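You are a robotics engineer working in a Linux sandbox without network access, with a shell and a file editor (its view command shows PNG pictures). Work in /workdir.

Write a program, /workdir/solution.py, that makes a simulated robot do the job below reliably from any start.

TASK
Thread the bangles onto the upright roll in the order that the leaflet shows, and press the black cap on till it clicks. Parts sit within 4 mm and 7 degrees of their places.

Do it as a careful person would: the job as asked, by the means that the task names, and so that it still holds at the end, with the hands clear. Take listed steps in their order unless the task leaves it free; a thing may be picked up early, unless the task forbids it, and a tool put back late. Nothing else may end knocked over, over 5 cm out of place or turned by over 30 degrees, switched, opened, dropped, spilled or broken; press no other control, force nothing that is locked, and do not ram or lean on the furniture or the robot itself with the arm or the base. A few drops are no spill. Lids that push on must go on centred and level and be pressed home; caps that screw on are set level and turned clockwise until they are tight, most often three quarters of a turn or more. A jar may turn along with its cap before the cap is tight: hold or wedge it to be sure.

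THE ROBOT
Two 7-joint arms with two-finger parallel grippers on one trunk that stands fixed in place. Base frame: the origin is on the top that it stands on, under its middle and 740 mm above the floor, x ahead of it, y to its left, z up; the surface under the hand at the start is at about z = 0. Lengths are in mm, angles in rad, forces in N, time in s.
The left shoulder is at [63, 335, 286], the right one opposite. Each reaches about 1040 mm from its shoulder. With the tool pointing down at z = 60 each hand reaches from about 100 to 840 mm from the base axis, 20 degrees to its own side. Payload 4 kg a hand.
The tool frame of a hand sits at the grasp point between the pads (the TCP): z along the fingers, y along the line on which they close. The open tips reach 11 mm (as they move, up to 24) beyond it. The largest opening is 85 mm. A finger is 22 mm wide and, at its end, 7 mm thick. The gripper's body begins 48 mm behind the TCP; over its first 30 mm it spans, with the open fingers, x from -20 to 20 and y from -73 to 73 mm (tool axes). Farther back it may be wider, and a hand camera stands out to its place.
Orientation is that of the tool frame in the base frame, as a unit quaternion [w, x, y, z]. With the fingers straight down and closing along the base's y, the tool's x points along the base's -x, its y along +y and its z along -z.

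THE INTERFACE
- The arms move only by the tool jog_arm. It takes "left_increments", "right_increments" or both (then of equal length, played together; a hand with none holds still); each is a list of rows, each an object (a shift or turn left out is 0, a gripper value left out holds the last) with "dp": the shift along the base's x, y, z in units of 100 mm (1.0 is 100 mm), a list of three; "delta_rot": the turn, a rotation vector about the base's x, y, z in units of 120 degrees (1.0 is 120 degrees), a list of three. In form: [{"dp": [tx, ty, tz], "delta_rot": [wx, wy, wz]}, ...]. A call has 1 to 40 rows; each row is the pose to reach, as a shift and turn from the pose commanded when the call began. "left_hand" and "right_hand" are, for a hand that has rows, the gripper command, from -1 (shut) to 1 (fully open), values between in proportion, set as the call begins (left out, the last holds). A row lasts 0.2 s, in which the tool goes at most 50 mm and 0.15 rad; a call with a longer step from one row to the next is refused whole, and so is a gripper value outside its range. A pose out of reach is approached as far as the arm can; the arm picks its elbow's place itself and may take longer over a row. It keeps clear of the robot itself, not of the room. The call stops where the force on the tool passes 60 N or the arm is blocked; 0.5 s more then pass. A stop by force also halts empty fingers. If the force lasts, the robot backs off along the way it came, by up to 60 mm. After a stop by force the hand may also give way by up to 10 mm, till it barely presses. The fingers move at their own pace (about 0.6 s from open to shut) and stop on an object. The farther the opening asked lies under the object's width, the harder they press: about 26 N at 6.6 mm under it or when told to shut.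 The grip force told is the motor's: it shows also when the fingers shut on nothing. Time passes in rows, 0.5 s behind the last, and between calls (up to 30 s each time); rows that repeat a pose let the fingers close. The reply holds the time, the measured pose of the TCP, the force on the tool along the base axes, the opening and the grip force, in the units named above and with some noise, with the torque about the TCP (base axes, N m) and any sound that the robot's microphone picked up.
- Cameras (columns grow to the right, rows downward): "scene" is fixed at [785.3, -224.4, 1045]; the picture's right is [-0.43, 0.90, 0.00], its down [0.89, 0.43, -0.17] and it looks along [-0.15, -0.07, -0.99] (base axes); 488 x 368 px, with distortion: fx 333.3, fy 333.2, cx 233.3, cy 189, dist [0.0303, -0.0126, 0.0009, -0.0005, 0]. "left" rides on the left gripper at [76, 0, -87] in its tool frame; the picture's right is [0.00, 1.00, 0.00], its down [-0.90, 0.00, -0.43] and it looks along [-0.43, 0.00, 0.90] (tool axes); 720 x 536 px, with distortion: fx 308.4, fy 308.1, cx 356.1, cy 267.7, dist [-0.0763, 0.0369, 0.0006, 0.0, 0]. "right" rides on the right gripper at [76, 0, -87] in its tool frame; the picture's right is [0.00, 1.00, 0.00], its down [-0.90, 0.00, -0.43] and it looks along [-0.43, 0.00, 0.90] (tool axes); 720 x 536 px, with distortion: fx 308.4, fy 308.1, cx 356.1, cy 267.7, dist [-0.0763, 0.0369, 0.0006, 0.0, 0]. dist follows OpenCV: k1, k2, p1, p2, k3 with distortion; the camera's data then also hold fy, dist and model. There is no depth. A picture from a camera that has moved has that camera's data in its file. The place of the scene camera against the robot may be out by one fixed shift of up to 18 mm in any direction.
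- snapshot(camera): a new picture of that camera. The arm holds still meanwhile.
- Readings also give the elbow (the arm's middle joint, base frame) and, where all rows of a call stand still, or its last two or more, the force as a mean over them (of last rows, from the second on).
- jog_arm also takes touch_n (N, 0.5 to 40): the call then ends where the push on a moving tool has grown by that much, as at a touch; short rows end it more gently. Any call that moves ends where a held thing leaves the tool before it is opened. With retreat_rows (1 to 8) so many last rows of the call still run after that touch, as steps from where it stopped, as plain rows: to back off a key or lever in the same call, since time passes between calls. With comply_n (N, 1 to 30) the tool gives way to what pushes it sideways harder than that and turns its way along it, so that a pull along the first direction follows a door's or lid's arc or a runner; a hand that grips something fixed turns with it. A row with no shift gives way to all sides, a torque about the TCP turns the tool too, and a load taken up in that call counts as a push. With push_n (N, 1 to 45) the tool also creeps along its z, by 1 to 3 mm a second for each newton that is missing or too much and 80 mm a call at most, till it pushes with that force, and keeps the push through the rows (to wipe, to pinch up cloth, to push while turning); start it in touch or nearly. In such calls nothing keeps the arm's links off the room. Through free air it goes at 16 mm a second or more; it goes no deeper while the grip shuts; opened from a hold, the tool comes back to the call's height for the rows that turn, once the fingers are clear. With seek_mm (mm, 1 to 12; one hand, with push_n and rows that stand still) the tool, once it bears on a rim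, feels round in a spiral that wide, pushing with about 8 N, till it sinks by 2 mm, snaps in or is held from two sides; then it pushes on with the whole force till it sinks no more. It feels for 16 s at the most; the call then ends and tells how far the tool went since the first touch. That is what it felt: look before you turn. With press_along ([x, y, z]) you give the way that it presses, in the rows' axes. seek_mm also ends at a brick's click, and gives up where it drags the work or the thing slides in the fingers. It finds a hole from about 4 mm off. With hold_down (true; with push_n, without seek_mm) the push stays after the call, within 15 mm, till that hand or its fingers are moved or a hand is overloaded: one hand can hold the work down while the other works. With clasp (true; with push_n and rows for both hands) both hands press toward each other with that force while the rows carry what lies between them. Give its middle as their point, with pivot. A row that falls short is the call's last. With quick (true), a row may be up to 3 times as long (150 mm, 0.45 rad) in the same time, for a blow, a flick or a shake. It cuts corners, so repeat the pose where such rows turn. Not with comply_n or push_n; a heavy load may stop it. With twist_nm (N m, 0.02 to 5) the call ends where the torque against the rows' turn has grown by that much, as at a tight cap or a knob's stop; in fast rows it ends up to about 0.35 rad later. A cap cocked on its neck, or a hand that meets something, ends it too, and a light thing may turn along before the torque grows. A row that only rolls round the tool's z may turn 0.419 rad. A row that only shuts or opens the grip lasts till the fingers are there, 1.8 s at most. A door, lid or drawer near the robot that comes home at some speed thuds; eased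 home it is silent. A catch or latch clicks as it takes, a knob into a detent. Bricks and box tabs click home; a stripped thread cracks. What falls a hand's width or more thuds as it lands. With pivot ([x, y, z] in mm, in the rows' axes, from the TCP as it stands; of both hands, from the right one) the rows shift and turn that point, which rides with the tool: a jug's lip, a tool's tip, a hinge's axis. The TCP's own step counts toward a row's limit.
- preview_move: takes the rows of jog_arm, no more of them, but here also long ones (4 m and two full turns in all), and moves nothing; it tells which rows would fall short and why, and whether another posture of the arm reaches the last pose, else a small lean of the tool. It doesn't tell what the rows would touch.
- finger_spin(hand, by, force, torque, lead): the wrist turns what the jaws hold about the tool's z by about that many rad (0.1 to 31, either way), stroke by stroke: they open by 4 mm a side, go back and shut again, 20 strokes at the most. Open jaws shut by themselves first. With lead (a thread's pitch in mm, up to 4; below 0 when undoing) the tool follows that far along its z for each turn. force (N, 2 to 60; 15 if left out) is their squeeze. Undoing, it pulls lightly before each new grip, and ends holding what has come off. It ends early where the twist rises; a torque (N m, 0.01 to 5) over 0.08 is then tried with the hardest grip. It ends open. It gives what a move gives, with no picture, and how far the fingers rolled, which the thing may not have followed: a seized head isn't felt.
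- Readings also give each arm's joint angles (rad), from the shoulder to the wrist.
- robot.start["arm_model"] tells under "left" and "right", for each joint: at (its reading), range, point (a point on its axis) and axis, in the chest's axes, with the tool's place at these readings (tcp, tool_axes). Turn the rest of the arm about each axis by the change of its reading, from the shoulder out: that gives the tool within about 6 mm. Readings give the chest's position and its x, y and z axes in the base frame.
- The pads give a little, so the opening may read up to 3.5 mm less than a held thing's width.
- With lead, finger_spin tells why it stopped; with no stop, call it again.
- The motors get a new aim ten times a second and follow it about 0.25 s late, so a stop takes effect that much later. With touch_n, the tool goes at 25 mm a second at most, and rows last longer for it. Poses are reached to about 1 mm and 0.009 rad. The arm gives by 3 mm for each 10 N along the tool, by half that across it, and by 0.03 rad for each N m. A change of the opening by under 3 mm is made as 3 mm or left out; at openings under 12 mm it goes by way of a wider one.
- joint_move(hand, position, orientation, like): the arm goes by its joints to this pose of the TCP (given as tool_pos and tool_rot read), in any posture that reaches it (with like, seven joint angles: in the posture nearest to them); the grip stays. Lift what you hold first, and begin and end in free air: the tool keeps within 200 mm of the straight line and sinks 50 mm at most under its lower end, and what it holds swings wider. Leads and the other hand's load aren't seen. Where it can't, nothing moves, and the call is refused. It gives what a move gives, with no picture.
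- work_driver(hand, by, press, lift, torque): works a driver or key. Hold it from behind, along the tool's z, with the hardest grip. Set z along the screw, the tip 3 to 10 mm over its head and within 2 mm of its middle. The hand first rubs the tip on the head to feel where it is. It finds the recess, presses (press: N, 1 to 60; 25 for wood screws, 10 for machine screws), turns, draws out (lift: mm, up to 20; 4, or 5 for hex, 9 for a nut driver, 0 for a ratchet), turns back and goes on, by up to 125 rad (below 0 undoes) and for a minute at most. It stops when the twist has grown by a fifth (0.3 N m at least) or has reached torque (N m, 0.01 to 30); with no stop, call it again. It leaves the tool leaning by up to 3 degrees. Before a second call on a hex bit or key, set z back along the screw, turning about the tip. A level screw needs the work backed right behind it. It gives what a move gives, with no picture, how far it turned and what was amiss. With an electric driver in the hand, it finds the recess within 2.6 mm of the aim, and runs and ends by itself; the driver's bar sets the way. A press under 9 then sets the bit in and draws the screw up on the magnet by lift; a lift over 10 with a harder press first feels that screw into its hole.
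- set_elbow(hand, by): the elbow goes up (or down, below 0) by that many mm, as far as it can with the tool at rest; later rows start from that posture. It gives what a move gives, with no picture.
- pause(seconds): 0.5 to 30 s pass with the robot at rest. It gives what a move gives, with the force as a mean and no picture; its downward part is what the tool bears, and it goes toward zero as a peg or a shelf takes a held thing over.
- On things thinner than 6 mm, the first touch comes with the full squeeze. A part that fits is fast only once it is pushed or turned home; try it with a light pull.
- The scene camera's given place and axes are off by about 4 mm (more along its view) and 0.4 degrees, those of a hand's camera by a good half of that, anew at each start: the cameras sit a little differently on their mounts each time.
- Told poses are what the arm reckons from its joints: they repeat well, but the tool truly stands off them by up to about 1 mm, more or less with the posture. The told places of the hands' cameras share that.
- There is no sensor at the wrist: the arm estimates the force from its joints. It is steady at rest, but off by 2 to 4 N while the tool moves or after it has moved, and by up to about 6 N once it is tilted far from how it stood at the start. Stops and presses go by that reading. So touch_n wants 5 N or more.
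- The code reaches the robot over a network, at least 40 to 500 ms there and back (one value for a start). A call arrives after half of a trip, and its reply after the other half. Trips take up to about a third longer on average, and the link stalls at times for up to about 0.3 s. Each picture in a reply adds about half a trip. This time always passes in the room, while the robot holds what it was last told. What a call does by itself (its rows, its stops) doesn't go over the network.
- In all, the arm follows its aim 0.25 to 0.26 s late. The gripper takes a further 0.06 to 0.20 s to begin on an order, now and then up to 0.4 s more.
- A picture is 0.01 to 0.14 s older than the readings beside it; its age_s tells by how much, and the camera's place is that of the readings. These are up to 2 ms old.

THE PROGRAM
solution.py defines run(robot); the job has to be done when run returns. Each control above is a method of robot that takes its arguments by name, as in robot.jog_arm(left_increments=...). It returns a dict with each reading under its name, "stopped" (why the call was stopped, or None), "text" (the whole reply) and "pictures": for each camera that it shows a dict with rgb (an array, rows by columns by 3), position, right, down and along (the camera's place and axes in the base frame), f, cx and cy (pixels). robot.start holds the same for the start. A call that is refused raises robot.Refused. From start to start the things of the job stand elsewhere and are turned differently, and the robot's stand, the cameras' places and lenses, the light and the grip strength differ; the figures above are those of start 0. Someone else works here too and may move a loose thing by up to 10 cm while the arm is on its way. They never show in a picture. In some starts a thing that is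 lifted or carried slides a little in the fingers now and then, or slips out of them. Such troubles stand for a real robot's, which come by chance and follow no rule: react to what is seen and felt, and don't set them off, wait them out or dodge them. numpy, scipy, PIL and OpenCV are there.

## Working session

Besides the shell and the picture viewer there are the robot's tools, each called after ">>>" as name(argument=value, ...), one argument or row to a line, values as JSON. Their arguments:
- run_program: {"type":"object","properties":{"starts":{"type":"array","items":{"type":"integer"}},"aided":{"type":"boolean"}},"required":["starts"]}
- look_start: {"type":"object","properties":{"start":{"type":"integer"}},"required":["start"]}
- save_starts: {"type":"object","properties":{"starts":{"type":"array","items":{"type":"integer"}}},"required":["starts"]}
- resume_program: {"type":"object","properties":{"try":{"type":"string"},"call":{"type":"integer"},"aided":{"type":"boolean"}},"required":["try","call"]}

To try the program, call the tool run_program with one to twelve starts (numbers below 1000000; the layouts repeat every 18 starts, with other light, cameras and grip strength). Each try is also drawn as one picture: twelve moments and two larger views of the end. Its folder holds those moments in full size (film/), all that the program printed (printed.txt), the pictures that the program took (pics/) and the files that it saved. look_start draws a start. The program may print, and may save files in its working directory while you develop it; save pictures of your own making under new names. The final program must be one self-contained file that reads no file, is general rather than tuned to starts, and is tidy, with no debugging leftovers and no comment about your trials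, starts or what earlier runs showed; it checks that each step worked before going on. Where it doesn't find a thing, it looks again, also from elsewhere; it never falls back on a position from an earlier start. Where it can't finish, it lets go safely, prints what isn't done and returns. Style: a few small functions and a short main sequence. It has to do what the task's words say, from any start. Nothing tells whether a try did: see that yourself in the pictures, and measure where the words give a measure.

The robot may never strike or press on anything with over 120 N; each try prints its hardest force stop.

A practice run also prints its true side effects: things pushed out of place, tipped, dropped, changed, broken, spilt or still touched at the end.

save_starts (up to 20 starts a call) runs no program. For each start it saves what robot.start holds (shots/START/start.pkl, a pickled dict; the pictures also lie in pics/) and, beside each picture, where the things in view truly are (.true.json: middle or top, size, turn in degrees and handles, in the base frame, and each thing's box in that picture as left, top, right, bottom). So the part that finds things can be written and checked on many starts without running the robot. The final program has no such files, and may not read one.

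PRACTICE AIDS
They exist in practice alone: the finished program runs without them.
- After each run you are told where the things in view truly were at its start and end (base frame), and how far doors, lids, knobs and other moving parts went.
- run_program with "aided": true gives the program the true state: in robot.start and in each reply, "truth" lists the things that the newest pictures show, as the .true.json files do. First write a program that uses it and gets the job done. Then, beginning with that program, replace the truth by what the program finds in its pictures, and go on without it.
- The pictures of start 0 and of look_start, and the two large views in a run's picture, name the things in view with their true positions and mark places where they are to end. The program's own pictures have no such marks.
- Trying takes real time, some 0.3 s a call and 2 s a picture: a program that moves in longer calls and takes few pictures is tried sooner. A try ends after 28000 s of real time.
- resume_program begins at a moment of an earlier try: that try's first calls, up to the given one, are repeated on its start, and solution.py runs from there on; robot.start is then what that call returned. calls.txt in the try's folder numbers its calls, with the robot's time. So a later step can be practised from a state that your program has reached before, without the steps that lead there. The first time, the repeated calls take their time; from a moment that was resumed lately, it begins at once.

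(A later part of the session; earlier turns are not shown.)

```bash
cd /workdir; ls; wc -l solution.py
```

```text
__pycache__
build.sh
dev
pics
runs
shots
solution.py
start0
v
916 solution.py
```

```bash
cd /workdir; sed -n 1,470p solution.py
```

```text
"""Threads the bangles onto the roll in the leaflet's order and presses the cap on.

The right arm does the work, guided by its hand camera; the left one is moved aside.
Lengths are in mm and angles in rad, in the base frame unless said otherwise.
"""
import copy
from collections import namedtuple

import cv2
import numpy as np
from scipy.optimize import least_squares
from scipy.spatial import cKDTree
from scipy.spatial.transform import Rotation

# ---------------------------------------------------------------- moving

UP = np.array([0.0, 0.0, 1.0])
SHOULDER = np.array([62.0, -335.0, 286.0])
UPPER_ARM, FOREARM, WRIST_TO_TCP = 421.0, 314.0, 310.0
TIP = 20.0                      # finger tips beyond the TCP when they hold a part
CRUISE = 215.0                  # the least height for going across: over the roll, wherever it stands
OPEN, GRIP = 69.0, 46.0         # openings round a part and for holding it
HAND = np.array([               # spheres (x, y, z, radius) round the hand, in tool axes
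    (0, 38, 8, 11), (0, -38, 8, 11), (0, 42, -14, 16), (0, -42, -14, 16),
    (0, 50, -40, 22), (0, -50, -40, 22), (0, 48, -66, 26), (0, -48, -66, 26),
    (0, 0, -90, 42), (76, 0, -98, 34), (0, 0, -140, 48), (0, 0, -200, 52), (0, 0, -260, 55)], float)

Pose = namedtuple("Pose", "pos head tilt")   # head: the camera's side; tilt: the fingers' lean to it


def flat(angle):
    return np.stack([np.cos(angle), np.sin(angle), 0 * angle], -1)


def bearing(point):
    return np.arctan2(point[1] - SHOULDER[1], point[0] - SHOULDER[0])


def axes(head, tilt):
    x = np.cos(tilt) * flat(head) + np.sin(tilt) * UP
    z = np.sin(tilt) * flat(head) - np.cos(tilt) * UP
    return np.column_stack([x, np.cross(z, x), z])


def posture(pose):
    """Wrist and elbow with the elbow straight up, or None where the arm would near a limit."""
    z = axes(pose.head, pose.tilt)[:, 2]
    wrist = pose.pos - WRIST_TO_TCP * z
    span, out = np.linalg.norm(wrist - SHOULDER), flat(bearing(wrist))
    if not 285 < span < 715 or abs(pose.head - bearing(wrist)) > 2.2 or abs(pose.head) > 3:
        return None
    rise = np.arcsin((wrist[2] - SHOULDER[2]) / span) + np.arccos(
        (UPPER_ARM ** 2 + span ** 2 - FOREARM ** 2) / (2 * UPPER_ARM * span))
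    elbow = SHOULDER + UPPER_ARM * (np.cos(rise) * out + np.sin(rise) * UP)
    bend, side = np.cross((wrist - elbow) / FOREARM, z), np.cross(UP, out)
    if rise > 1.7 or bend @ side < max(0.15, 0.6 * np.linalg.norm(bend)) or (wrist - elbow) @ z < -0.33 * FOREARM:
        return None
    return wrist, elbow


def clearance(pose, obstacles):
    """Least distance from hand, forearm and upper arm to the obstacles; very low if the pose is out of reach."""
    joints = posture(pose)
    if joints is None:
        return -999.0
    hand = pose.pos + HAND[:, :3] @ axes(pose.head, pose.tilt).T
    centres = np.vstack([hand, np.linspace(*joints, 5), np.linspace(joints[1], SHOULDER, 9)[1:-1]])
    return (obstacles.query(centres)[0] - np.r_[HAND[:, 3], [56.0] * 5, [88.0] * 7]).min()


def between(a, b, step=35.0):
    turn = abs(b.head - a.head) + abs(b.tilt - a.tilt)
    n = int(max(np.linalg.norm(b.pos - a.pos) / step, turn / 0.13)) + 1
    return [Pose(*(p + (q - p) * k / n for p, q in zip(a, b))) for k in range(1, n + 1)]


def shifted(pose, by):
    return pose._replace(pos=pose.pos + by)


def at_height(pose, z):
    return shifted(pose, (z - pose.pos[2]) * UP)


def in_reach(pose):
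    """The nearest pose at the same height that the arm takes with ease."""
    for by in sorted(range(-300, 301, 10), key=abs):
        near = shifted(pose, by * flat(bearing(pose.pos)))
        if posture(near):
            return near
    return pose


class Arm:
    """The right arm with its latest readings."""

    def __init__(self, robot):
        self.robot, self.now, self.clicked = robot, robot.start, False

    @property
    def rot(self):
        return Rotation.from_quat(np.roll(self.now["right_tool_rot"], -1)).as_matrix()

    @property
    def pose(self):
        r = self.rot
        return Pose(np.array(self.now["right_tool_pos"]), np.arctan2(r[0, 1], -r[1, 1]), np.arctan2(r[2, 0], -r[2, 2]))

    @property
    def width(self):
        return self.now["right_width"]

    @property
    def holds(self):
        return GRIP + 4 < self.width < OPEN - 6

    def follow(self, path, width=None, **options):
        """Plays the poses as rows; true if the arm went all the way."""
        if width is not None:
            options["right_hand"] = width / 42.5 - 1
        for first in range(0, len(path), 40):
            here, back = self.pose.pos, self.rot.T
            rows = [{"dp": list((p.pos - here) / 100),
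                     "delta_rot": list(Rotation.from_matrix(axes(p.head, p.tilt) @ back).as_rotvec(degrees=True) / 120)}
                    for p in path[first:first + 40]]
            self.now = self.robot.jog_arm(right_increments=rows, **options)
            self.clicked |= "snap" in self.now["text"]
            if "left the tool" in self.now["text"]:
                print("A part slipped out of the fingers.")
            if self.now["stopped"] or "out of reach" in self.now["text"]:
                return False
        return True

    def go(self, goal, step=35.0, rest=1, **options):
        return self.follow(between(self.pose, goal, step) + [goal] * rest, **options)

    def grip(self, width):
        self.follow([self.pose] * 3, width)

    def travel(self, goal, obstacles, width=None):
        """Goes up, across and down, by the lowest way that stays clear of the obstacles."""
        start, best = self.pose, None
        need = min(35.0, clearance(start, obstacles) - 3, clearance(goal, obstacles) - 3)
        for height in np.arange(CRUISE, 420, 40):
            stops = [start] + [in_reach(at_height(p, max(height, p.pos[2]))) for p in (start, goal)] + [goal]
            path = [in_reach(p) for a, b in zip(stops, stops[1:]) for p in between(a, b)][:-1] + [goal]
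            room = min(clearance(p, obstacles) for p in path)
            if best is None or room > best[0]:
                best = room, path
            if room >= need:
                break
        path = [p for a, b in zip([start] + best[1], best[1]) for p in between(a, b, 45.0)]
        return self.follow(path + [goal], width)


def get_ready(arm):
    """Swings the left arm aside and brings the right one elbow up, its camera on the far side."""
    def rows(shift):
        return [{"dp": list(p / 100)} for p in np.linspace(0 * shift, shift, 13)[1:]]
    left, right = (np.array(arm.now[hand + "_tool_pos"]) for hand in ("left", "right"))
    arm.now = arm.robot.jog_arm(left_increments=rows((560, 300, 330) - left), right_increments=rows((390 - right[2]) * UP))
    arm.now = arm.robot.jog_arm(right_increments=rows((500, -370, 390) - arm.pose.pos))
    quat = np.roll(Rotation.from_matrix(axes(0.0, 0.0)).as_quat(), 1)
    arm.now = arm.robot.joint_move(hand="right", position=[500, -370, 390], orientation=list(quat),
                                   like=[-0.08, 0.3, 0, 1.15, 0, 1.7, 0.08])


def gripping(foot, head, tilt):
    """The pose that takes a part by its sides, with the tips just over its foot."""
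    aside = np.clip(-30 * tilt, -8, 8)
    lowest = 1.5 + 11 * abs(np.sin(tilt)) + aside * np.sin(tilt)
    return Pose(foot + lowest * UP - axes(head, tilt) @ (aside, 0, TIP), head, tilt)


def plan_grasp(foot, normal, obstacles, failed):
    """The plainest clear grip that is square to the part and unlike the failed ones; None if out of reach."""
    ways, best = [], (np.inf, None)
    for turn in np.radians(np.arange(-100, 101, 10)):
        head = bearing(foot) + turn
        repeats = sum(abs(other - head) < 0.4 for other in failed)
        cost = 0.12 * abs(turn) + 5 * abs(normal @ flat(head + np.pi / 2)) + 0.5 * repeats
        ways += [(cost + abs(tilt), gripping(foot, head, tilt)) for tilt in np.radians(np.arange(-24, 49, 3))]
    for cost, pose in sorted(ways, key=lambda way: way[0]):
        if cost < best[0] and posture(pose) and posture(shifted(pose, 45 * UP)):
            room = min(clearance(shifted(pose, h * UP), obstacles) for h in (0, 20, 45))
            best = min(best, (cost + 0.05 * max(0, 12 - room), pose), key=lambda way: way[0])
    return best[1]


def best_head(pose_for, place, obstacles):
    """Of the poses that pose_for gives for a head, the plainest clear one; None if there is none."""
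    poses = [pose_for(bearing(place) + turn) for turn in sorted(np.radians(np.arange(-105, 106, 15)), key=abs)]
    pose = max(poses, key=lambda pose: min(clearance(pose, obstacles), 25))
    return pose if clearance(pose, obstacles) > 3 else None


# ---------------------------------------------------------------- seeing

Shape = namedtuple("Shape", "bore radius height")
THIN, WIDE, WIDEST = Shape(25, 28, 8), Shape(25, 28, 14), Shape(25, 28, 20)
CAP, CUP, BASE = Shape(0, 28, 12), Shape(24, 28, 13), Shape(0, 62, 14)       # the cap, the cap upside down, the roll's base
SHAPES = {"red": THIN, "green": THIN, "yellow": THIN, "white": THIN, "blue": WIDE, "pink": WIDEST, "cap": CAP}
COLOURS = {"red": (1.0, -0.05), "green": (-0.5, -0.72), "yellow": (0.19, -1.2),      # log of R/G and B/G over the table's
           "white": (-0.04, 0.11), "blue": (-0.22, 0.68), "pink": (0.55, 0.38)}
RIM = np.array([0.06, -0.25])                        # the golden rim's tint, into which a narrow wall blurs
FOOT, ROLL_TOP = 20.0, 161.0                         # where the roll's shaft begins and ends
AROUND = np.linspace(0, 2 * np.pi, 48, endpoint=False)


class Fit(namedtuple("Fit", "top normal shape score")):
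    """How a part lies: the middle and the axis of its upper face, its shape, and how well that fits a picture."""

    @property
    def foot(self):
        return self.top - self.shape.height * self.normal


class View:
    """A picture in log colours that can be sampled at points in space; what the hand hides reads as NaN."""

    def __init__(self, picture, opening, error):
        self.told, self.image = picture, np.log(cv2.GaussianBlur(picture["rgb"].astype(np.float32), (0, 0), 0.6) + 12)
        v, u = np.indices(self.image.shape[:2])
        x, y = (u - picture["cx"]) / picture["f"], (v - picture["cy"]) / picture["f"]
        self.image[(y > 0.1) & (abs(x) > 0.0039 * opening) | (y > 0.56)] = np.nan
        self.mount(error)

    def mount(self, error):
        """Corrects the told camera pose by a shift (mm) and a turn (mrad) in the camera's own axes."""
        told = np.column_stack([self.told[name] for name in ("right", "down", "along")])
        self.eye = self.told["position"] + told @ error[:3]
        self.axes = told @ Rotation.from_rotvec(error[3:] / 1000).as_matrix()
        return self

    def project(self, points):
        x, y, z = np.moveaxis((points - self.eye) @ self.axes, -1, 0)
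        x, y = x / np.maximum(z, 1), y / np.maximum(z, 1)
        r2, (k1, k2, p1, p2, k3), c = np.minimum(x * x + y * y, 4), self.told["dist"], self.told
        gain = 1 + r2 * (k1 + r2 * (k2 + r2 * k3))
        return np.stack([c["cx"] + c["f"] * (x * gain + 2 * p1 * x * y + p2 * (r2 + 2 * x * x)),
                         c["cy"] + c["fy"] * (y * gain + 2 * p2 * x * y + p1 * (r2 + 2 * y * y))], -1)

    def sample(self, points):
        uv = self.project(points).astype(np.float32).reshape(-1, points.shape[-2], 2)
        return cv2.remap(self.image, uv, None, cv2.INTER_LINEAR, borderValue=[np.nan] * 3).reshape(points.shape)

    def pixel(self, point):
        """Size of a pixel at that point, in mm."""
        return (point - self.eye) @ self.axes[:, 2] / self.told["f"]

    def behind(self, point, height):
        """The point at that height on the same line of sight."""
        return self.eye + (point - self.eye) * (self.eye[2] - height) / (self.eye[2] - point[2])

    def showing(self, image):
        other = copy.copy(self)
        other.image = image
        return other

    def without(self, *bodies):
        """A copy with these convex bodies, given by points, blanked."""
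        image = self.image.copy()
        for points in bodies:
            points = points[unit(points - self.eye) @ self.axes[:, 2] > 0.45]
            if len(points):
                cv2.fillConvexPoly(image, cv2.convexHull(self.project(points).astype(np.int32)), [np.nan] * 3)
        return self.showing(image)


def unit(v):
    return v / np.linalg.norm(v, axis=-1, keepdims=True)


def post(place, radius, *heights):
    """Level circles one above the other."""
    return np.vstack([(place[0], place[1], z) + radius * flat(AROUND) for z in heights])


def spokes(normal):
    u = unit(np.cross(normal, [0.6, 0.8, 0.0]))
    return flat(AROUND)[:, :2] @ np.stack([u, np.cross(normal, u)], -2)


def chroma(colour):
    return colour[..., [0, 2]] - colour[..., [1]]


def edges(view, shape, tops, normals, reach):
    """Mean contrast across the visible edges of a part, from 0 to 1, for many poses at once."""
    out, tops, (bore, radius, height) = spokes(normals), tops[:, None], shape
    towards = np.sum((view.eye - tops) * out, -1)
    lines = [(radius, height - 0.7, towards > radius), (radius, 0.3, towards <= radius)]
    if bore:
        lines += [(radius, 0.7, towards > radius), (bore, 0.5, towards < np.inf), (bore, height - 0.3, towards < bore)]
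    total = count = 0
    for r, depth, shown in lines:
        inside, outside = (view.sample(tops - depth * normals[:, None] + (r + by) * out) for by in (-reach, reach))
        light = (outside - inside).mean(-1)
        step = np.linalg.norm(outside - inside - 0.6 * light[..., None], axis=-1) if bore else light.clip(-0.1)
        shown = shown & np.isfinite(step)
        total, count = total + np.where(shown, step / (abs(step) + 0.35), 0).sum(1), count + shown.sum(1)
    return total / np.maximum(count, len(AROUND) * (1.4 if bore else 0.45))


def search(score, spread, crowd):
    """Maximises score(candidates, coarseness) round zero by drawing ever tighter crowds round the best."""
    rng, best, cover = np.random.default_rng(0), np.zeros(len(spread)), np.diag(np.square(spread, dtype=float))
    for k in range(12):
        tried = np.vstack([best, rng.multivariate_normal(best, cover, crowd * (3 if k == 0 else 1))])
        marks = score(tried, max(0, 1 - k / 6))
        elite = tried[np.argsort(-marks)[:5 + crowd // 30]]
        best, cover = elite[0], 0.15 * cover + (elite - elite[0]).T @ (elite - elite[0]) / len(elite)
    return best, marks.max()


def fit(views, shape, top, spread, lean=(0, 0), normal=UP, frame=np.eye(3)):
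    """The best fitting pose of a part; spread and lean limit the search along the frame's axes."""
    def poses(p):
        return top + p[:, :3] @ frame.T, unit(normal + p[:, 3:] @ frame[:, :2].T)

    def score(p, coarse):
        reach = 0.45 + 1.1 * coarse if shape.bore else 1 + 2.5 * coarse
        return np.mean([edges(view, shape, *poses(p), max(reach, 0.9 * view.pixel(top))) for view in views], 0)
    free = np.r_[spread, lean]
    best, mark = search(score, free, 3 * np.count_nonzero(free) ** 3 + 10)
    return Fit(*(x[0] for x in poses(best[None])), shape, mark)


def outlines(view, shape, least, apart=30):
    """Where the picture, laid flat at a part's height, shows a golden ring or a dark disc of its size."""
    pitch, line = (view.eye[2] - shape.height) / 220, np.arange(-260, 261)
    grid = pitch * np.dstack(np.meshgrid(line, line, [0])) + (*view.eye[:2], shape.height)
    if shape.bore:
        tone, taps = view.sample(grid) @ np.float32([7.5, 6.5, -8]), {26.5: 1, 22.5: -0.5, 30.5: -0.5}
    else:
        tone, taps = view.sample(grid).mean(-1), {shape.radius - 5: -2, shape.radius + 11: 2}
    pad = int(max(taps) / pitch) + 2
    tone, total, count = np.pad(tone, pad, constant_values=np.nan), 0, 0
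    for out in flat(AROUND[::2]):
        corners = [pad + np.round(r * out / pitch).astype(int) for r in taps]
        step = np.tanh(sum(w * tone[y:y + len(line), x:x + len(line)] for w, (x, y, _) in zip(taps.values(), corners)))
        total, count = total + np.nan_to_num(step), count + np.isfinite(step)
    marks = cv2.GaussianBlur(total / np.maximum(count, 16), (0, 0), (0.5 if shape.bore else 3) / pitch)
    peaks = (marks > least) & (marks == cv2.dilate(marks, np.ones((int(apart / pitch) | 1,) * 2, np.uint8)))
    return grid[peaks], marks[peaks]


def colour_votes(view, part, beside=40):
    """Evidence for each kind from a part's shape and its walls' tint against the table beside it; wide walls count most."""
    top, shape, heights = part.top, part.shape, np.array([SHAPES[kind].height for kind in COLOURS])
    if not shape.bore:
        return np.r_[-9.0 + 0 * heights, 0]
    out = spokes(part.normal)
    edge = top + np.where((view.eye - top) @ out.T > shape.radius, shape.radius, shape.bore)[:, None] * out
    table = np.nanmedian(view.sample(post(top, beside, 0)), 0)
    seen = chroma(view.sample(edge - 0.55 * shape.height * part.normal) - table)
    slant = np.where(np.isfinite(seen[:, 0]), abs(np.sum(unit(view.eye - edge) * out, -1)), 0)
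    widest = np.argsort(slant)[-10:]
    pure = 1 - np.exp(-np.square(slant[widest[0]] * heights / view.pixel(top) / 3.8))
    expected = RIM + np.linspace(0.65, 1.3, 8)[:, None, None] * pure[:, None] * (list(COLOURS.values()) - RIM)
    misfit = np.square((np.median(np.nan_to_num(seen[widest]), 0) - expected) / 0.05).sum(-1).min(0)
    trust = pure[0] if slant[widest[0]] > 0.22 else 0           # along its axis a bangle shows only its rim
    votes = -trust * np.log1p(misfit) - 2 * ((heights == THIN.height) & (shape != THIN))
    return np.r_[votes - votes.max(), -9.0]


def looks_other(view, held, kind):
    """Whether a held part plainly has another colour; a pale tint tells nothing, as it may be shade or glare."""
    votes = dict(zip(SHAPES, colour_votes(view, held, beside=90)))
    return any(vote > votes[kind] + 3 for other, vote in votes.items() if other != "white")


def parts_in(view, expected):
    """The bangles and the cap that lie flat in the picture; the expected ones count even if they show faintly."""
    found, parts = [(0.6, fit([view], lie.shape, lie.top, (1.5, 1.5, 0))) for lie in expected], []
    for shape in (THIN, WIDE, WIDEST):
        found += [(mark, fit([view], shape, top, (1.5, 1.5, 0))) for top, mark in zip(*outlines(view, shape, 0.45))]
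    found += [(0.55 * mark, fit([view], CAP, top, (4, 4, 0))) for top, mark in zip(*outlines(view, CAP, 0.72))]
    for weight, part in sorted(found, key=lambda item: -item[0] * item[1].score):
        if weight * part.score > 0.15 and all(np.linalg.norm(part.top - other.top) > 24 for other in parts):
            parts.append(part)
    return parts


def leaning_near(view, lie):
    """The fit of a bangle that rests on something, be it the one that was taken as level or one over it; or None."""
    def aside(top):
        return np.linalg.norm(view.behind(top, level.top[2]) - level.top)
    level = fit([view], lie.shape, lie.top, (1.5, 1.5, 0))
    sight, found = unit(view.eye - level.top), []
    frame = np.column_stack([*spokes(sight)[[0, 12]], sight])
    tops, marks = outlines(view, WIDE, 0.25, apart=8)
    for start in [level.top] + [top for top in tops[np.argsort(-marks)] if 5 < aside(top) < 55][:4]:
        free = max((fit([view], shape, view.behind(start, shape.height + 7), (2, 2, 4), (0.13, 0.13), frame=frame)
                    for shape in (THIN, WIDE, WIDEST)), key=lambda free: free.score)
        enough = 0.33 if 9 < aside(free.top) < 50 else max(0.3, 1.12 * level.score)
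        raised = 2.5 if free.normal[2] < 0.993 else 6
        if free.score > enough and free.normal[2] > 0.86 and raised < free.foot[2] < 20:
            found.append(free)
    return max(found, key=lambda free: free.score, default=None)


def upturned_near(view, lie):
    """The fit of the cap if it lies open side up, or None: its inner wall then shows as a dark groove within its rim."""
    cup = fit([view], CUP, view.behind(lie.top, CUP.height), (3, 3, 0))
    light = view.sample(cup.top + np.arange(15, 28, 0.5)[:, None, None] * flat(AROUND)).mean(-1)
    groove = (np.minimum(light[:-12], light[12:]) - light[6:-6]).max(0)
    return cup if cup.score > 0.2 and np.mean(groove > 0.11) > 0.35 else None


def roll_in(view):
    """The fit of the roll's base, or None."""
    fits = [fit([view.without(post(top, 31, FOOT, ROLL_TOP))], BASE, top, (5, 5, 0)) for top in outlines(view, BASE, 0.42)[0]]
    return max((base for base in fits if base.score > 0.33), key=lambda base: base.score, default=None)


def stack_top(view, roll):
    """The height down to which the shaft is bare; takes a slanting view."""
    heights = np.arange(ROLL_TOP - 5, FOOT - 8, -0.5)
    near = np.arctan2(*(view.eye - roll)[1::-1]) + np.linspace(-0.7, 0.7, 15)
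    tint = np.median(chroma(view.sample(roll * (1, 1, 0) + THIN.bore * flat(near) + heights[:, None, None] * UP)), 1)
    return heights[np.linalg.norm(tint - np.median(tint[:8], 0), axis=1) > 0.17].max(initial=FOOT)


def capped(view, roll):
    """Whether the roll's top is dark like its base, rather than light like the table."""
    circles = (15, ROLL_TOP + 3), (52, BASE.height), (70, 0)
    top, base, table = (np.nanmedian(view.sample(post(roll, *circle))) for circle in circles)
    return top < (base + table) / 2


# ---------------------------------------------------------------- the leaflet

LEAN = 0.52                                          # an A3 sheet that leans back; places on it are (right, up)
SHEET = np.dstack(np.meshgrid(np.linspace(-210, 210, 29), np.linspace(5, 302, 21))).reshape(-1, 2)
CALLOUTS = np.array([(-144 + 67 * (k % 6), 266 - 87.7 * (k // 6)) for k in range(15)])
INKS = {"red": (0.59, 0, -0.31), "green": (-0.31, -0.37, -0.32), "yellow": (0.17, -0.47, -0.23), "white": (0, 0, -0.13),
        "blue": (-0.16, 0.55, -0.31), "pink": (0.6, 0.27, -0.19), "cap": (0, 0.05, -0.39)}        # tint and shade in print


def on_sheet(stand, places):
    """Points in space for places on the sheet; stand is the middle of its foot and its turn, or many such."""
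    stand = np.asarray(stand)[..., None, :]
    slope = np.cos(LEAN) * UP + np.sin(LEAN) * flat(stand[..., 2] + np.pi / 2)
    return stand * (1, 1, 0) + places[:, :1] * flat(stand[..., 2]) + places[:, 1:] * slope


def mean_contrast(views, stands, inner, outer, feature):
    """Mean over all views of how much more of the feature shows at the inner places than at the outer ones."""
    steps = np.tanh([(view.sample(on_sheet(stands, inner)) - view.sample(on_sheet(stands, outer))) @ feature for view in views])
    return (np.nansum(steps, 0) / (np.isfinite(steps).sum(0) + 0.5)).mean(1)


def refine_leaflet(views, stand, spread):
    """Lines the sheet up by its paper and its callouts, both bluer than what lies beside them."""
    rim = np.array([(x, 5) for x in range(-195, 196, 30)] + [(x, y) for x in (-210, 210) for y in (20, 40, 60, 80)])
    inward = np.where(rim[:, 1:] == 5, (0, 1), -np.sign(rim) * (1, 0))
    boxes = np.vstack([CALLOUTS + (-15, 4), CALLOUTS + (-12, 6), CALLOUTS + (0, -7)])
    paper = np.vstack([CALLOUTS + (-21, 4), CALLOUTS + (-25, 6), CALLOUTS + (4, -13)])

    def score(p, coarse):
        reach = (2 + 10 * coarse) * inward
        pairs = (rim + reach, rim - reach), (boxes, paper)
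        return np.mean([mean_contrast(views, stand + p, *pair, (-15, 0, 15)) for pair in pairs], 0)
    best, mark = search(score, (spread, spread, spread / 300), 250)
    return stand + best, mark


def find_leaflet(views):
    """The stand of the sheet and how well it fits; it is first sought as a rectangle full of print."""
```

```bash
cd /workdir; sed -n 470,920p solution.py
```

```text
    """The stand of the sheet and how well it fits; it is first sought as a rectangle full of print."""
    def printed(view):
        detail = np.nan_to_num(abs(view.image - cv2.GaussianBlur(view.image, (0, 0), 2)))
        return view.showing(cv2.GaussianBlur(np.minimum(detail, 0.12), (0, 0), 7) + 0 * view.image)
    rim = np.array([(x, y) for x in range(-175, 176, 50) for y in (40, 240)]
                   + [(x, y) for x in (-175, 175) for y in (90, 140, 190)])
    beyond = rim + np.where(abs(rim - (0, 140)) >= (175, 100), np.sign(rim - (0, 140)) * 85, 0)
    busy, middle = [printed(view) for view in views], np.array([450, -450, np.pi / 2])
    best, _ = search(lambda p, _: mean_contrast(busy, middle + p, rim, beyond, (10, 10, 10)), (250, 250, 1.2), 1500)
    return refine_leaflet(views, middle + best, 15)


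def read_step(views, stand, callout):
    """The kind of part that a step draws over its arrow, or None where that is hidden or unclear."""
    def ink(view, low):
        band = callout + [(x, y - low) for x in (-32, -30, -28, -19, -17, -15) for y in (-1, 0, 1)]
        paper = callout + [(x, y) for x in (-2, 4) for y in (-16, -24)]
        seen = np.subtract(*(np.median(view.sample(on_sheet(stand, places)), 0) for places in (band, paper)))
        return [*chroma(seen), 0.3 * seen.mean()]
    inks = np.array([ink(view, low) for view in views for low in range(35, 41)])
    inks = inks[np.isfinite(inks).all(1)]
    off = sorted((np.linalg.norm(inks - printed, axis=1).min(initial=9), kind) for kind, printed in INKS.items())
    return off[0][1] if off[0][0] < min(0.15, 0.7 * off[1][0]) else None


# ---------------------------------------------------------------- what lies where

LOOKOUTS = [Pose(np.array([x, y, 330.0]), np.radians(head), np.radians(tilt)) for x, y, head, tilt in (
    (500, -370, 0, 0), (400, -250, 40, -5), (560, -200, 60, 15), (720, -380, 0, 25), (640, -520, -60, 15), (520, -400, -90, 0),
    (560, -650, -50, 10), (700, -620, -20, 30), (780, -480, 0, 35), (620, -330, 0, 5), (420, -120, 60, 15),
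    (360, -300, 0, -15))]
DOUBT = 1.2                     # so much evidence for or against a kind settles it


class Unfinished(Exception):
    pass


class Part:
    """A loose bangle or the cap, with the evidence for its kind and where each picture showed it."""

    def __init__(self):
        self.lie, self.votes, self.sightings = None, np.zeros(len(SHAPES)), []

    @property
    def top(self):
        return self.lie.top

    def doubt(self, kind):
        """By how much the best other kind leads over this one."""
        votes = dict(zip(SHAPES, self.votes))
        return -votes.pop(kind) + max(votes.values())

    def sight(self, view, found):
        """Takes in a new sighting; older evidence is capped, so that a close look can overrule it."""
        self.votes = np.maximum(self.votes - self.votes.max(), -2) + colour_votes(view, found)
        shape = SHAPES[min(SHAPES, key=self.doubt)]
        self.lie = found if found.shape == shape else fit([view], shape, view.behind(found.top, shape.height), (1, 1, 0))
        self.sightings.append((view.showing(None), view.project(self.top)))


class Bench:
    """What the robot knows of the roll, the leaflet, the loose parts and its own camera."""

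    def __init__(self, arm):
        self.arm, self.error = arm, np.zeros(6)
        self.roll, self.stack, self.leaflet = None, FOOT, None
        self.parts, self.spots, self.failed = [], [], []            # spots: known bare table; failed: places and heads

    def others(self, lie):
        return [part for part in self.parts if lie is None or np.linalg.norm((part.top - lie.top)[:2]) > 20]

    def obstacles(self, but=None, roll=True):
        bodies = [post(part.top, 27, part.top[2]) for part in self.others(but)] + [1e4 * UP]
        if self.leaflet is not None:
            bodies.append(on_sheet(self.leaflet, SHEET))
        if self.roll is not None and roll:
            bodies += [post(self.roll, BASE.radius, BASE.height), post(self.roll, 28, *np.arange(FOOT, 170, 10))]
        return cKDTree(np.vstack(bodies))

    def look(self, pose=None):
        if pose:
            self.arm.travel(in_reach(pose), self.obstacles())
        return View(self.arm.robot.snapshot(camera="right")["pictures"]["right"], self.arm.width, self.error)

    def note_roll(self, view):
        """Takes the roll's place from the picture; false if it does not show. At a new place it must show well."""
        base = roll_in(view.without(on_sheet(self.leaflet, SHEET)))
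        if base and (base.score > 0.45 or self.roll is not None and np.linalg.norm(base.top - self.roll) < 120):
            self.roll = base.top
            return True
        return False

    def note(self, view):
        """Takes in all that the picture shows, forgets what is plainly gone, and gives the parts seen."""
        self.note_roll(view)
        shaft = [] if self.roll is None else [post(self.roll, 31, FOOT, ROLL_TOP + 8)]
        view = view.without(on_sheet(self.leaflet, SHEET), *shaft)
        plain = [part for part in self.parts if unit(view.eye - part.top)[2] > 0.75
                 and np.isfinite(view.sample(post(part.top, 34, part.top[2]))).all()]
        seen = []
        for found in parts_in(view, [part.lie for part in plain]):
            known = [part for part in self.parts if part not in seen and np.linalg.norm((part.top - found.top)[:2]) < 16]
            seen.append(known[0] if known else Part())
            seen[-1].sight(view, found)
        self.parts = seen + [part for part in self.parts if part not in seen + plain]
        return seen

    def calibrate(self):
        """Finds how the camera sits on its mount, so that all sightings of each part agree."""
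        parts = [part for part in self.parts if len(part.sightings) > 1]

        def misfit(x):
            tops = [part.top + (*shift, 0) for part, shift in zip(parts, x[6:].reshape(-1, 2))]
            return np.concatenate([x[:6] / 6] + [view.mount(x[:6]).project(top) - pixel
                                                 for part, top in zip(parts, tops) for view, pixel in part.sightings])
        start = np.r_[self.error, np.zeros(2 * len(parts))]
        self.error = least_squares(misfit, start, loss="soft_l1", f_scale=0.7, max_nfev=15).x[:6]

    def survey(self):
        """Finds the leaflet, the roll and the parts."""
        views = []
        for poses in (LOOKOUTS[:6], LOOKOUTS[6:]):
            views += [self.look(pose) for pose in poses]
            stand, mark = find_leaflet(views)
            if mark > 0.25:
                break
        else:
            raise Unfinished("the leaflet was not found")
        self.leaflet = stand
        for view in views:
            self.note(view)
        self.calibrate()
        places = [part.top * (1, 1, 0) for part in self.parts if len(part.sightings) > 1]
        self.spots = [(a + b) / 2 for k, a in enumerate(places) for b in places[k:] if np.linalg.norm(a - b) < 200]
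        if self.roll is None:
            self.find_roll()

    def seek(self, place, found):
        """Looks from ever farther round a place until found(view) holds."""
        above = Pose(np.array([place[0], place[1], 290.0]), bearing(place), 0.0)
        for pose in [above] + sorted(LOOKOUTS, key=lambda pose: np.linalg.norm(pose.pos - place)):
            if found(self.look(pose)):
                return True
        return False

    def find_roll(self):
        if not self.seek(self.arm.pose.pos, self.note_roll):
            raise Unfinished("the roll was not found")

    def settle(self, part, kind):
        """Looks at a part from elsewhere for as long as it is unclear whether it is of that kind."""
        def clear():
            return part not in self.parts or abs(part.doubt(kind)) > DOUBT
        if not clear():
            self.seek(part.top, lambda view: self.note(view) and clear())

    def failures(self, lie):
        return [head for place, head in self.failed if np.linalg.norm((place - lie.top)[:2]) < 20]

    def grasp_for(self, lie):
        return plan_grasp(lie.foot, lie.normal, self.obstacles(but=lie), self.failures(lie))

    def likeliest(self, kind, doubt=DOUBT, tries=4):
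        """The part within reach that is most surely of that kind, if any may be."""
        parts = [part for part in self.parts if part.doubt(kind) < doubt and len(self.failures(part.lie)) < tries]
        return next((part for part in sorted(parts, key=lambda part: part.doubt(kind)) if self.grasp_for(part.lie)), None)

    def find(self, kind):
        """The likeliest part of that kind; where none shows from anywhere, another one that may hide it."""
        if not self.likeliest(kind):
            self.seek(self.arm.pose.pos, lambda view: self.note(view) and self.likeliest(kind))
        part = self.likeliest(kind) or self.likeliest(kind, doubt=9, tries=1)
        if not part:
            raise Unfinished(f"no {kind} part within reach was found")
        return part

    def slanting_look(self):
        """A view of the roll from the side, in which its place has just been checked."""
        for _ in range(3):
            roll = self.roll
            pose = best_head(lambda head: Pose(roll + (CRUISE - roll[2]) * UP + 75 * flat(head), head, -0.3), roll, self.obstacles())
            view = self.look(pose)
            self.note(view)
            if not self.note_roll(view):
                self.find_roll()
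            elif np.linalg.norm(self.roll - roll) < 15:
                return view
        raise Unfinished("the roll could not be seen from the side")


# ---------------------------------------------------------------- the job

def read_leaflet(bench, places):
    """The kinds of part in the order of the leaflet's steps, or None; its first step only shows the roll."""
    head, views = bench.leaflet[2] - np.pi / 2, []
    for along, before, height in places:
        foot = on_sheet(bench.leaflet, np.array([[along, 0]]))[0]
        views.append(bench.look(Pose(foot + before * flat(head) + height * UP, head, -0.5)))
    bench.leaflet, _ = refine_leaflet(views, bench.leaflet, 4)
    order = [read_step(views, bench.leaflet, callout) for callout in CALLOUTS[1:]]
    return order if all(order) and order.count("cap") == 1 and order[-1] == "cap" else None


def study(bench):
    """Looks round the table and reads the leaflet, from nearer if need be."""
    places = [(-20, 50, 300), (115, 50, 300), (-100, -5, 250), (20, -5, 250), (140, -5, 250)]
    for count in (2, 5):
        bench.survey()
        order = read_leaflet(bench, places[:count])
        if order:
            return order
    raise Unfinished("the leaflet could not be read")


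def hover(bench, part):
    """Brings the open fingers close over a part, checking it from higher up first; gives the view from there, or None."""
    arm = bench.arm
    arm.travel(in_reach(at_height(bench.grasp_for(part.lie), CRUISE)), bench.obstacles(), OPEN)
    grasp = part in bench.note(bench.look()) and bench.grasp_for(part.lie)
    if grasp and arm.go(in_reach(at_height(grasp, CRUISE)), rest=0) and arm.go(shifted(grasp, 40 * UP), touch_n=12):
        return bench.look()


def take(bench, lie):
    """Grips the part under the hand; gives its fit in tool axes, or None."""
    arm = bench.arm
    grasp = gripping(lie.foot, arm.pose.head, arm.pose.tilt)
    arm.go(at_height(grasp, arm.pose.pos[2]), rest=0)
    arm.go(grasp, touch_n=7)
    if arm.pose.pos[2] < grasp.pos[2] + 3:
        arm.grip(GRIP)
    if arm.holds:
        bench.parts = bench.others(lie)
        return in_tool_axes(arm, lie)


def in_tool_axes(arm, lie):
    return lie._replace(top=arm.rot.T @ (lie.top - arm.pose.pos), normal=arm.rot.T @ lie.normal)


def in_base_axes(arm, held):
    return held._replace(top=arm.pose.pos + arm.rot @ held.top, normal=arm.rot @ held.normal)


def holding(held, foot, head):
    """The pose that holds the part level with the middle of its underside at that place."""
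    tilt = np.arctan2(held.normal[0], -held.normal[2])
    return Pose(foot - axes(head, tilt) @ held.foot, head, tilt)


def let_go(arm):
    arm.grip(OPEN)
    arm.go(in_reach(at_height(arm.pose, max(CRUISE, arm.pose.pos[2] + 20))))


def set_down(bench, held):
    """Lays the held part on a free place of the table."""
    arm, obstacles = bench.arm, bench.obstacles()
    spots = [spot for spot in bench.spots if obstacles.query(spot + 8 * UP)[0] > 42]
    for spot in sorted(spots, key=lambda spot: np.linalg.norm(spot - bench.roll)):
        if pose := best_head(lambda head: holding(held, spot, head), spot, obstacles):
            arm.travel(shifted(pose, 30 * UP), obstacles)
            break
    if arm.holds:
        arm.go(shifted(arm.pose, -in_base_axes(arm, held).foot[2] * UP), touch_n=7)
    let_go(arm)
    bench.note(bench.look())


def lay_flat(bench, leaning):
    """Moves a bangle that rests on something to a free place, gripping it high so as to leave what is under it."""
    leaning, parts = leaning._replace(top=leaning.top + 2.5 * UP), bench.parts
    grasp = bench.grasp_for(leaning)
    held = grasp and bench.arm.travel(shifted(grasp, 40 * UP), bench.obstacles()) and take(bench, leaning)
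    if held:
        bench.parts = parts                 # its old place stays taken by what it rested on
        set_down(bench, held)


def turn_over(bench, cap):
    """Turns the cap over beside the roll by two quarter turns, between which it stands on its edge."""
    arm, held = bench.arm, take(bench, cap)
    if not held:
        return
    head = bearing(bench.roll) + 0.27 * np.sign(bearing(bench.roll) - bearing(bench.leaflet))
    spot = SHOULDER * (1, 1, 0) + 555 * flat(head)

    def pinching(out, height, tilt):
        return Pose(spot + out * flat(head) + height * UP - axes(head, tilt) @ (0, 0, 16), head, tilt)
    laying = holding(held, spot, head)
    high = at_height(laying, CRUISE)
    if not (arm.travel(in_reach(high), bench.obstacles()) and arm.go(high) and arm.go(shifted(laying, 30 * UP))):
        return set_down(bench, held)
    arm.go(laying, touch_n=7)
    arm.grip(OPEN)
    for tilt, out, height, width in ((-0.42, 0, 9.6, GRIP), (1.18, 0, 24, OPEN), (-0.42, 7, 28, GRIP), (1.15, 7, 13, OPEN)):
        arm.go(pinching(out, 45, arm.pose.tilt), rest=0)
        arm.go(pinching(out, 45, tilt))
        arm.go(pinching(out, height, tilt), step=2, touch_n=7)
        arm.grip(width)
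        if width == GRIP and not arm.holds:
            return
    arm.go(pinching(0, 45, arm.pose.tilt), rest=0)
    arm.go(pinching(0, 90, 0.0))


def pick(bench, kind):
    """Grips a part of that kind and gives its fit in tool axes; None if that failed or it first had to be laid right."""
    part = bench.find(kind)
    view = hover(bench, part)
    bench.failed.append((part.top, bench.arm.pose.head))
    if view:
        there = part in bench.note(view)
        if part.lie.shape != CAP and (leaning := leaning_near(view, part.lie)):
            lay_flat(bench, leaning)
        elif part.lie.shape == CAP and (upturned := upturned_near(view, part.lie)):
            turn_over(bench, upturned)
        elif there and part.doubt(kind) < -DOUBT and (held := take(bench, part.lie)):
            return held
    let_go(bench.arm)
    bench.settle(part, kind)


def in_hand(bench, view, held):
    """The held part's fit as the picture shows it, or None if it is askew or not to be made out."""
    arm, bare = bench.arm, View(view.told, np.inf, bench.error)
    guess = in_base_axes(arm, held._replace(top=held.top * (1, 0, 1)))
    found = in_tool_axes(arm, fit([bare], held.shape, guess.top, (2.5, 0.7, 5), (0.05, 0.03), guess.normal, arm.rot))
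    return found if found.score > 0.27 and abs(found.normal[1]) < 0.1 else None


def sees_roll(bench, view, held):
    """Takes the roll's place from a picture in which the held part hides some of it."""
    lie = in_base_axes(bench.arm, held)
    return bench.note_roll(view.without(np.vstack([face + 31 * spokes(lie.normal) for face in (lie.top, lie.foot)])))


def thread(bench, held, kind):
    """Lines the held part up over the roll, lowers it and lets it go; it is kept in hand where that fails."""
    arm, sought = bench.arm, False

    def over(height):
        foot = np.array([*bench.roll[:2], height])
        return best_head(lambda head: holding(held, foot, head), foot, bench.obstacles(roll=False))
    for _ in range(8):
        pose = over(ROLL_TOP + 30)
        if not pose or not arm.travel(pose, bench.obstacles(roll=False)) or not arm.holds:
            return
        view = bench.look()
        held = in_hand(bench, view, held)
        if not held or looks_other(view, in_base_axes(arm, held), kind):
            return
        sought = not sees_roll(bench, view, held) and not sought
        pose = over(ROLL_TOP + 8)
        if sought:
            bench.find_roll()
        elif pose and np.linalg.norm((pose.pos - arm.pose.pos)[:2]) < 6 and lower(bench, held, pose):
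            return let_go(arm)


def lower(bench, held, start):
    """Takes the held part down the roll as far as stack and palm allow; false if it is not on it."""
    arm, roll = bench.arm, bench.roll
    above = start.pos[2] - ROLL_TOP - 8                                  # the TCP over the part's underside
    tips = TIP * np.cos(start.tilt) + 11 * abs(np.sin(start.tilt))
    palm = 44 * np.cos(start.tilt) - 20 * abs(np.sin(start.tilt))
    rest, entered = (ROLL_TOP - 7.5, ROLL_TOP - 4) if held.shape == CAP else (bench.stack + 2, ROLL_TOP - 13)
    if arm.go(start):
        arm.go(at_height(start, max(rest + above, bench.stack + 2 + tips, ROLL_TOP + 4 - palm)), touch_n=7)
    if arm.holds and arm.pose.pos[2] - above < entered:
        sees_roll(bench, bench.look(), held)
        if np.linalg.norm(bench.roll - roll) < 10:
            return True
    if arm.holds:
        arm.go(at_height(arm.pose, start.pos[2] + 10))
    return False


def is_on(bench, kind):
    """Whether the part sits on the roll, on top of the others."""
    view = bench.slanting_look()
    if kind == "cap":
        return capped(view, bench.roll)
    rise = stack_top(view, bench.roll) - bench.stack
    if rise > SHAPES[kind].height + 4:
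        raise Unfinished(f"the stack is too high after the {kind} bangle")
    return rise > SHAPES[kind].height / 2


def put_on(bench, kind):
    """Picks a part of that kind and threads it, again and again until it is seen on the roll."""
    bench.failed = []
    for _ in range(20):
        held = pick(bench, kind)
        if not held:
            continue
        try:
            thread(bench, held, kind)
        finally:
            if bench.arm.holds:
                set_down(bench, held)
        if is_on(bench, kind):
            bench.stack += SHAPES[kind].height
            return
        print(f"The {kind} part is not on the roll; it is taken up again.")
    raise Unfinished(f"the {kind} part did not go on")


def press_cap(bench):
    """Presses the cap's middle with shut fingers, a little harder each time, until it clicks."""
    arm = bench.arm
    for _ in range(6):
        roll = bench.roll
        pose = best_head(lambda head: Pose(np.array([*roll[:2], CRUISE]), head, 0.0), roll, bench.obstacles(roll=False))
        arm.travel(pose, bench.obstacles(), 0)
        if not bench.note_roll(bench.look()):
            bench.find_roll()
        if np.linalg.norm(bench.roll - roll) > 3:
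            continue
        idle = arm.now["right_force"][2]
        arm.go(at_height(pose, ROLL_TOP + TIP + 13), touch_n=7)
        while not arm.clicked and arm.now["right_force"][2] - idle < 46 and arm.pose.pos[2] > ROLL_TOP + TIP + 1:
            arm.go(shifted(arm.pose, -2.5 * UP), rest=2)
        arm.go(shifted(pose, 15 * UP))
        arm.grip(OPEN)
        if not is_on(bench, "cap"):
            put_on(bench, "cap")
        elif arm.clicked:
            return
    raise Unfinished("the cap did not click")


def run(robot):
    arm = Arm(robot)
    bench, left = Bench(arm), ["all bangles", "cap"]
    try:
        get_ready(arm)
        left = study(bench)
        while left:
            put_on(bench, left[0])
            left.pop(0)
        press_cap(bench)
        print("Done: the bangles are on in the leaflet's order, and the cap has clicked.")
    except (Unfinished, robot.Refused) as trouble:
        print(f"Not done: {trouble}. Still to go on: {', '.join(left) or 'nothing, but the cap is not pressed home'}.")
    arm.travel(LOOKOUTS[0], bench.obstacles())
```

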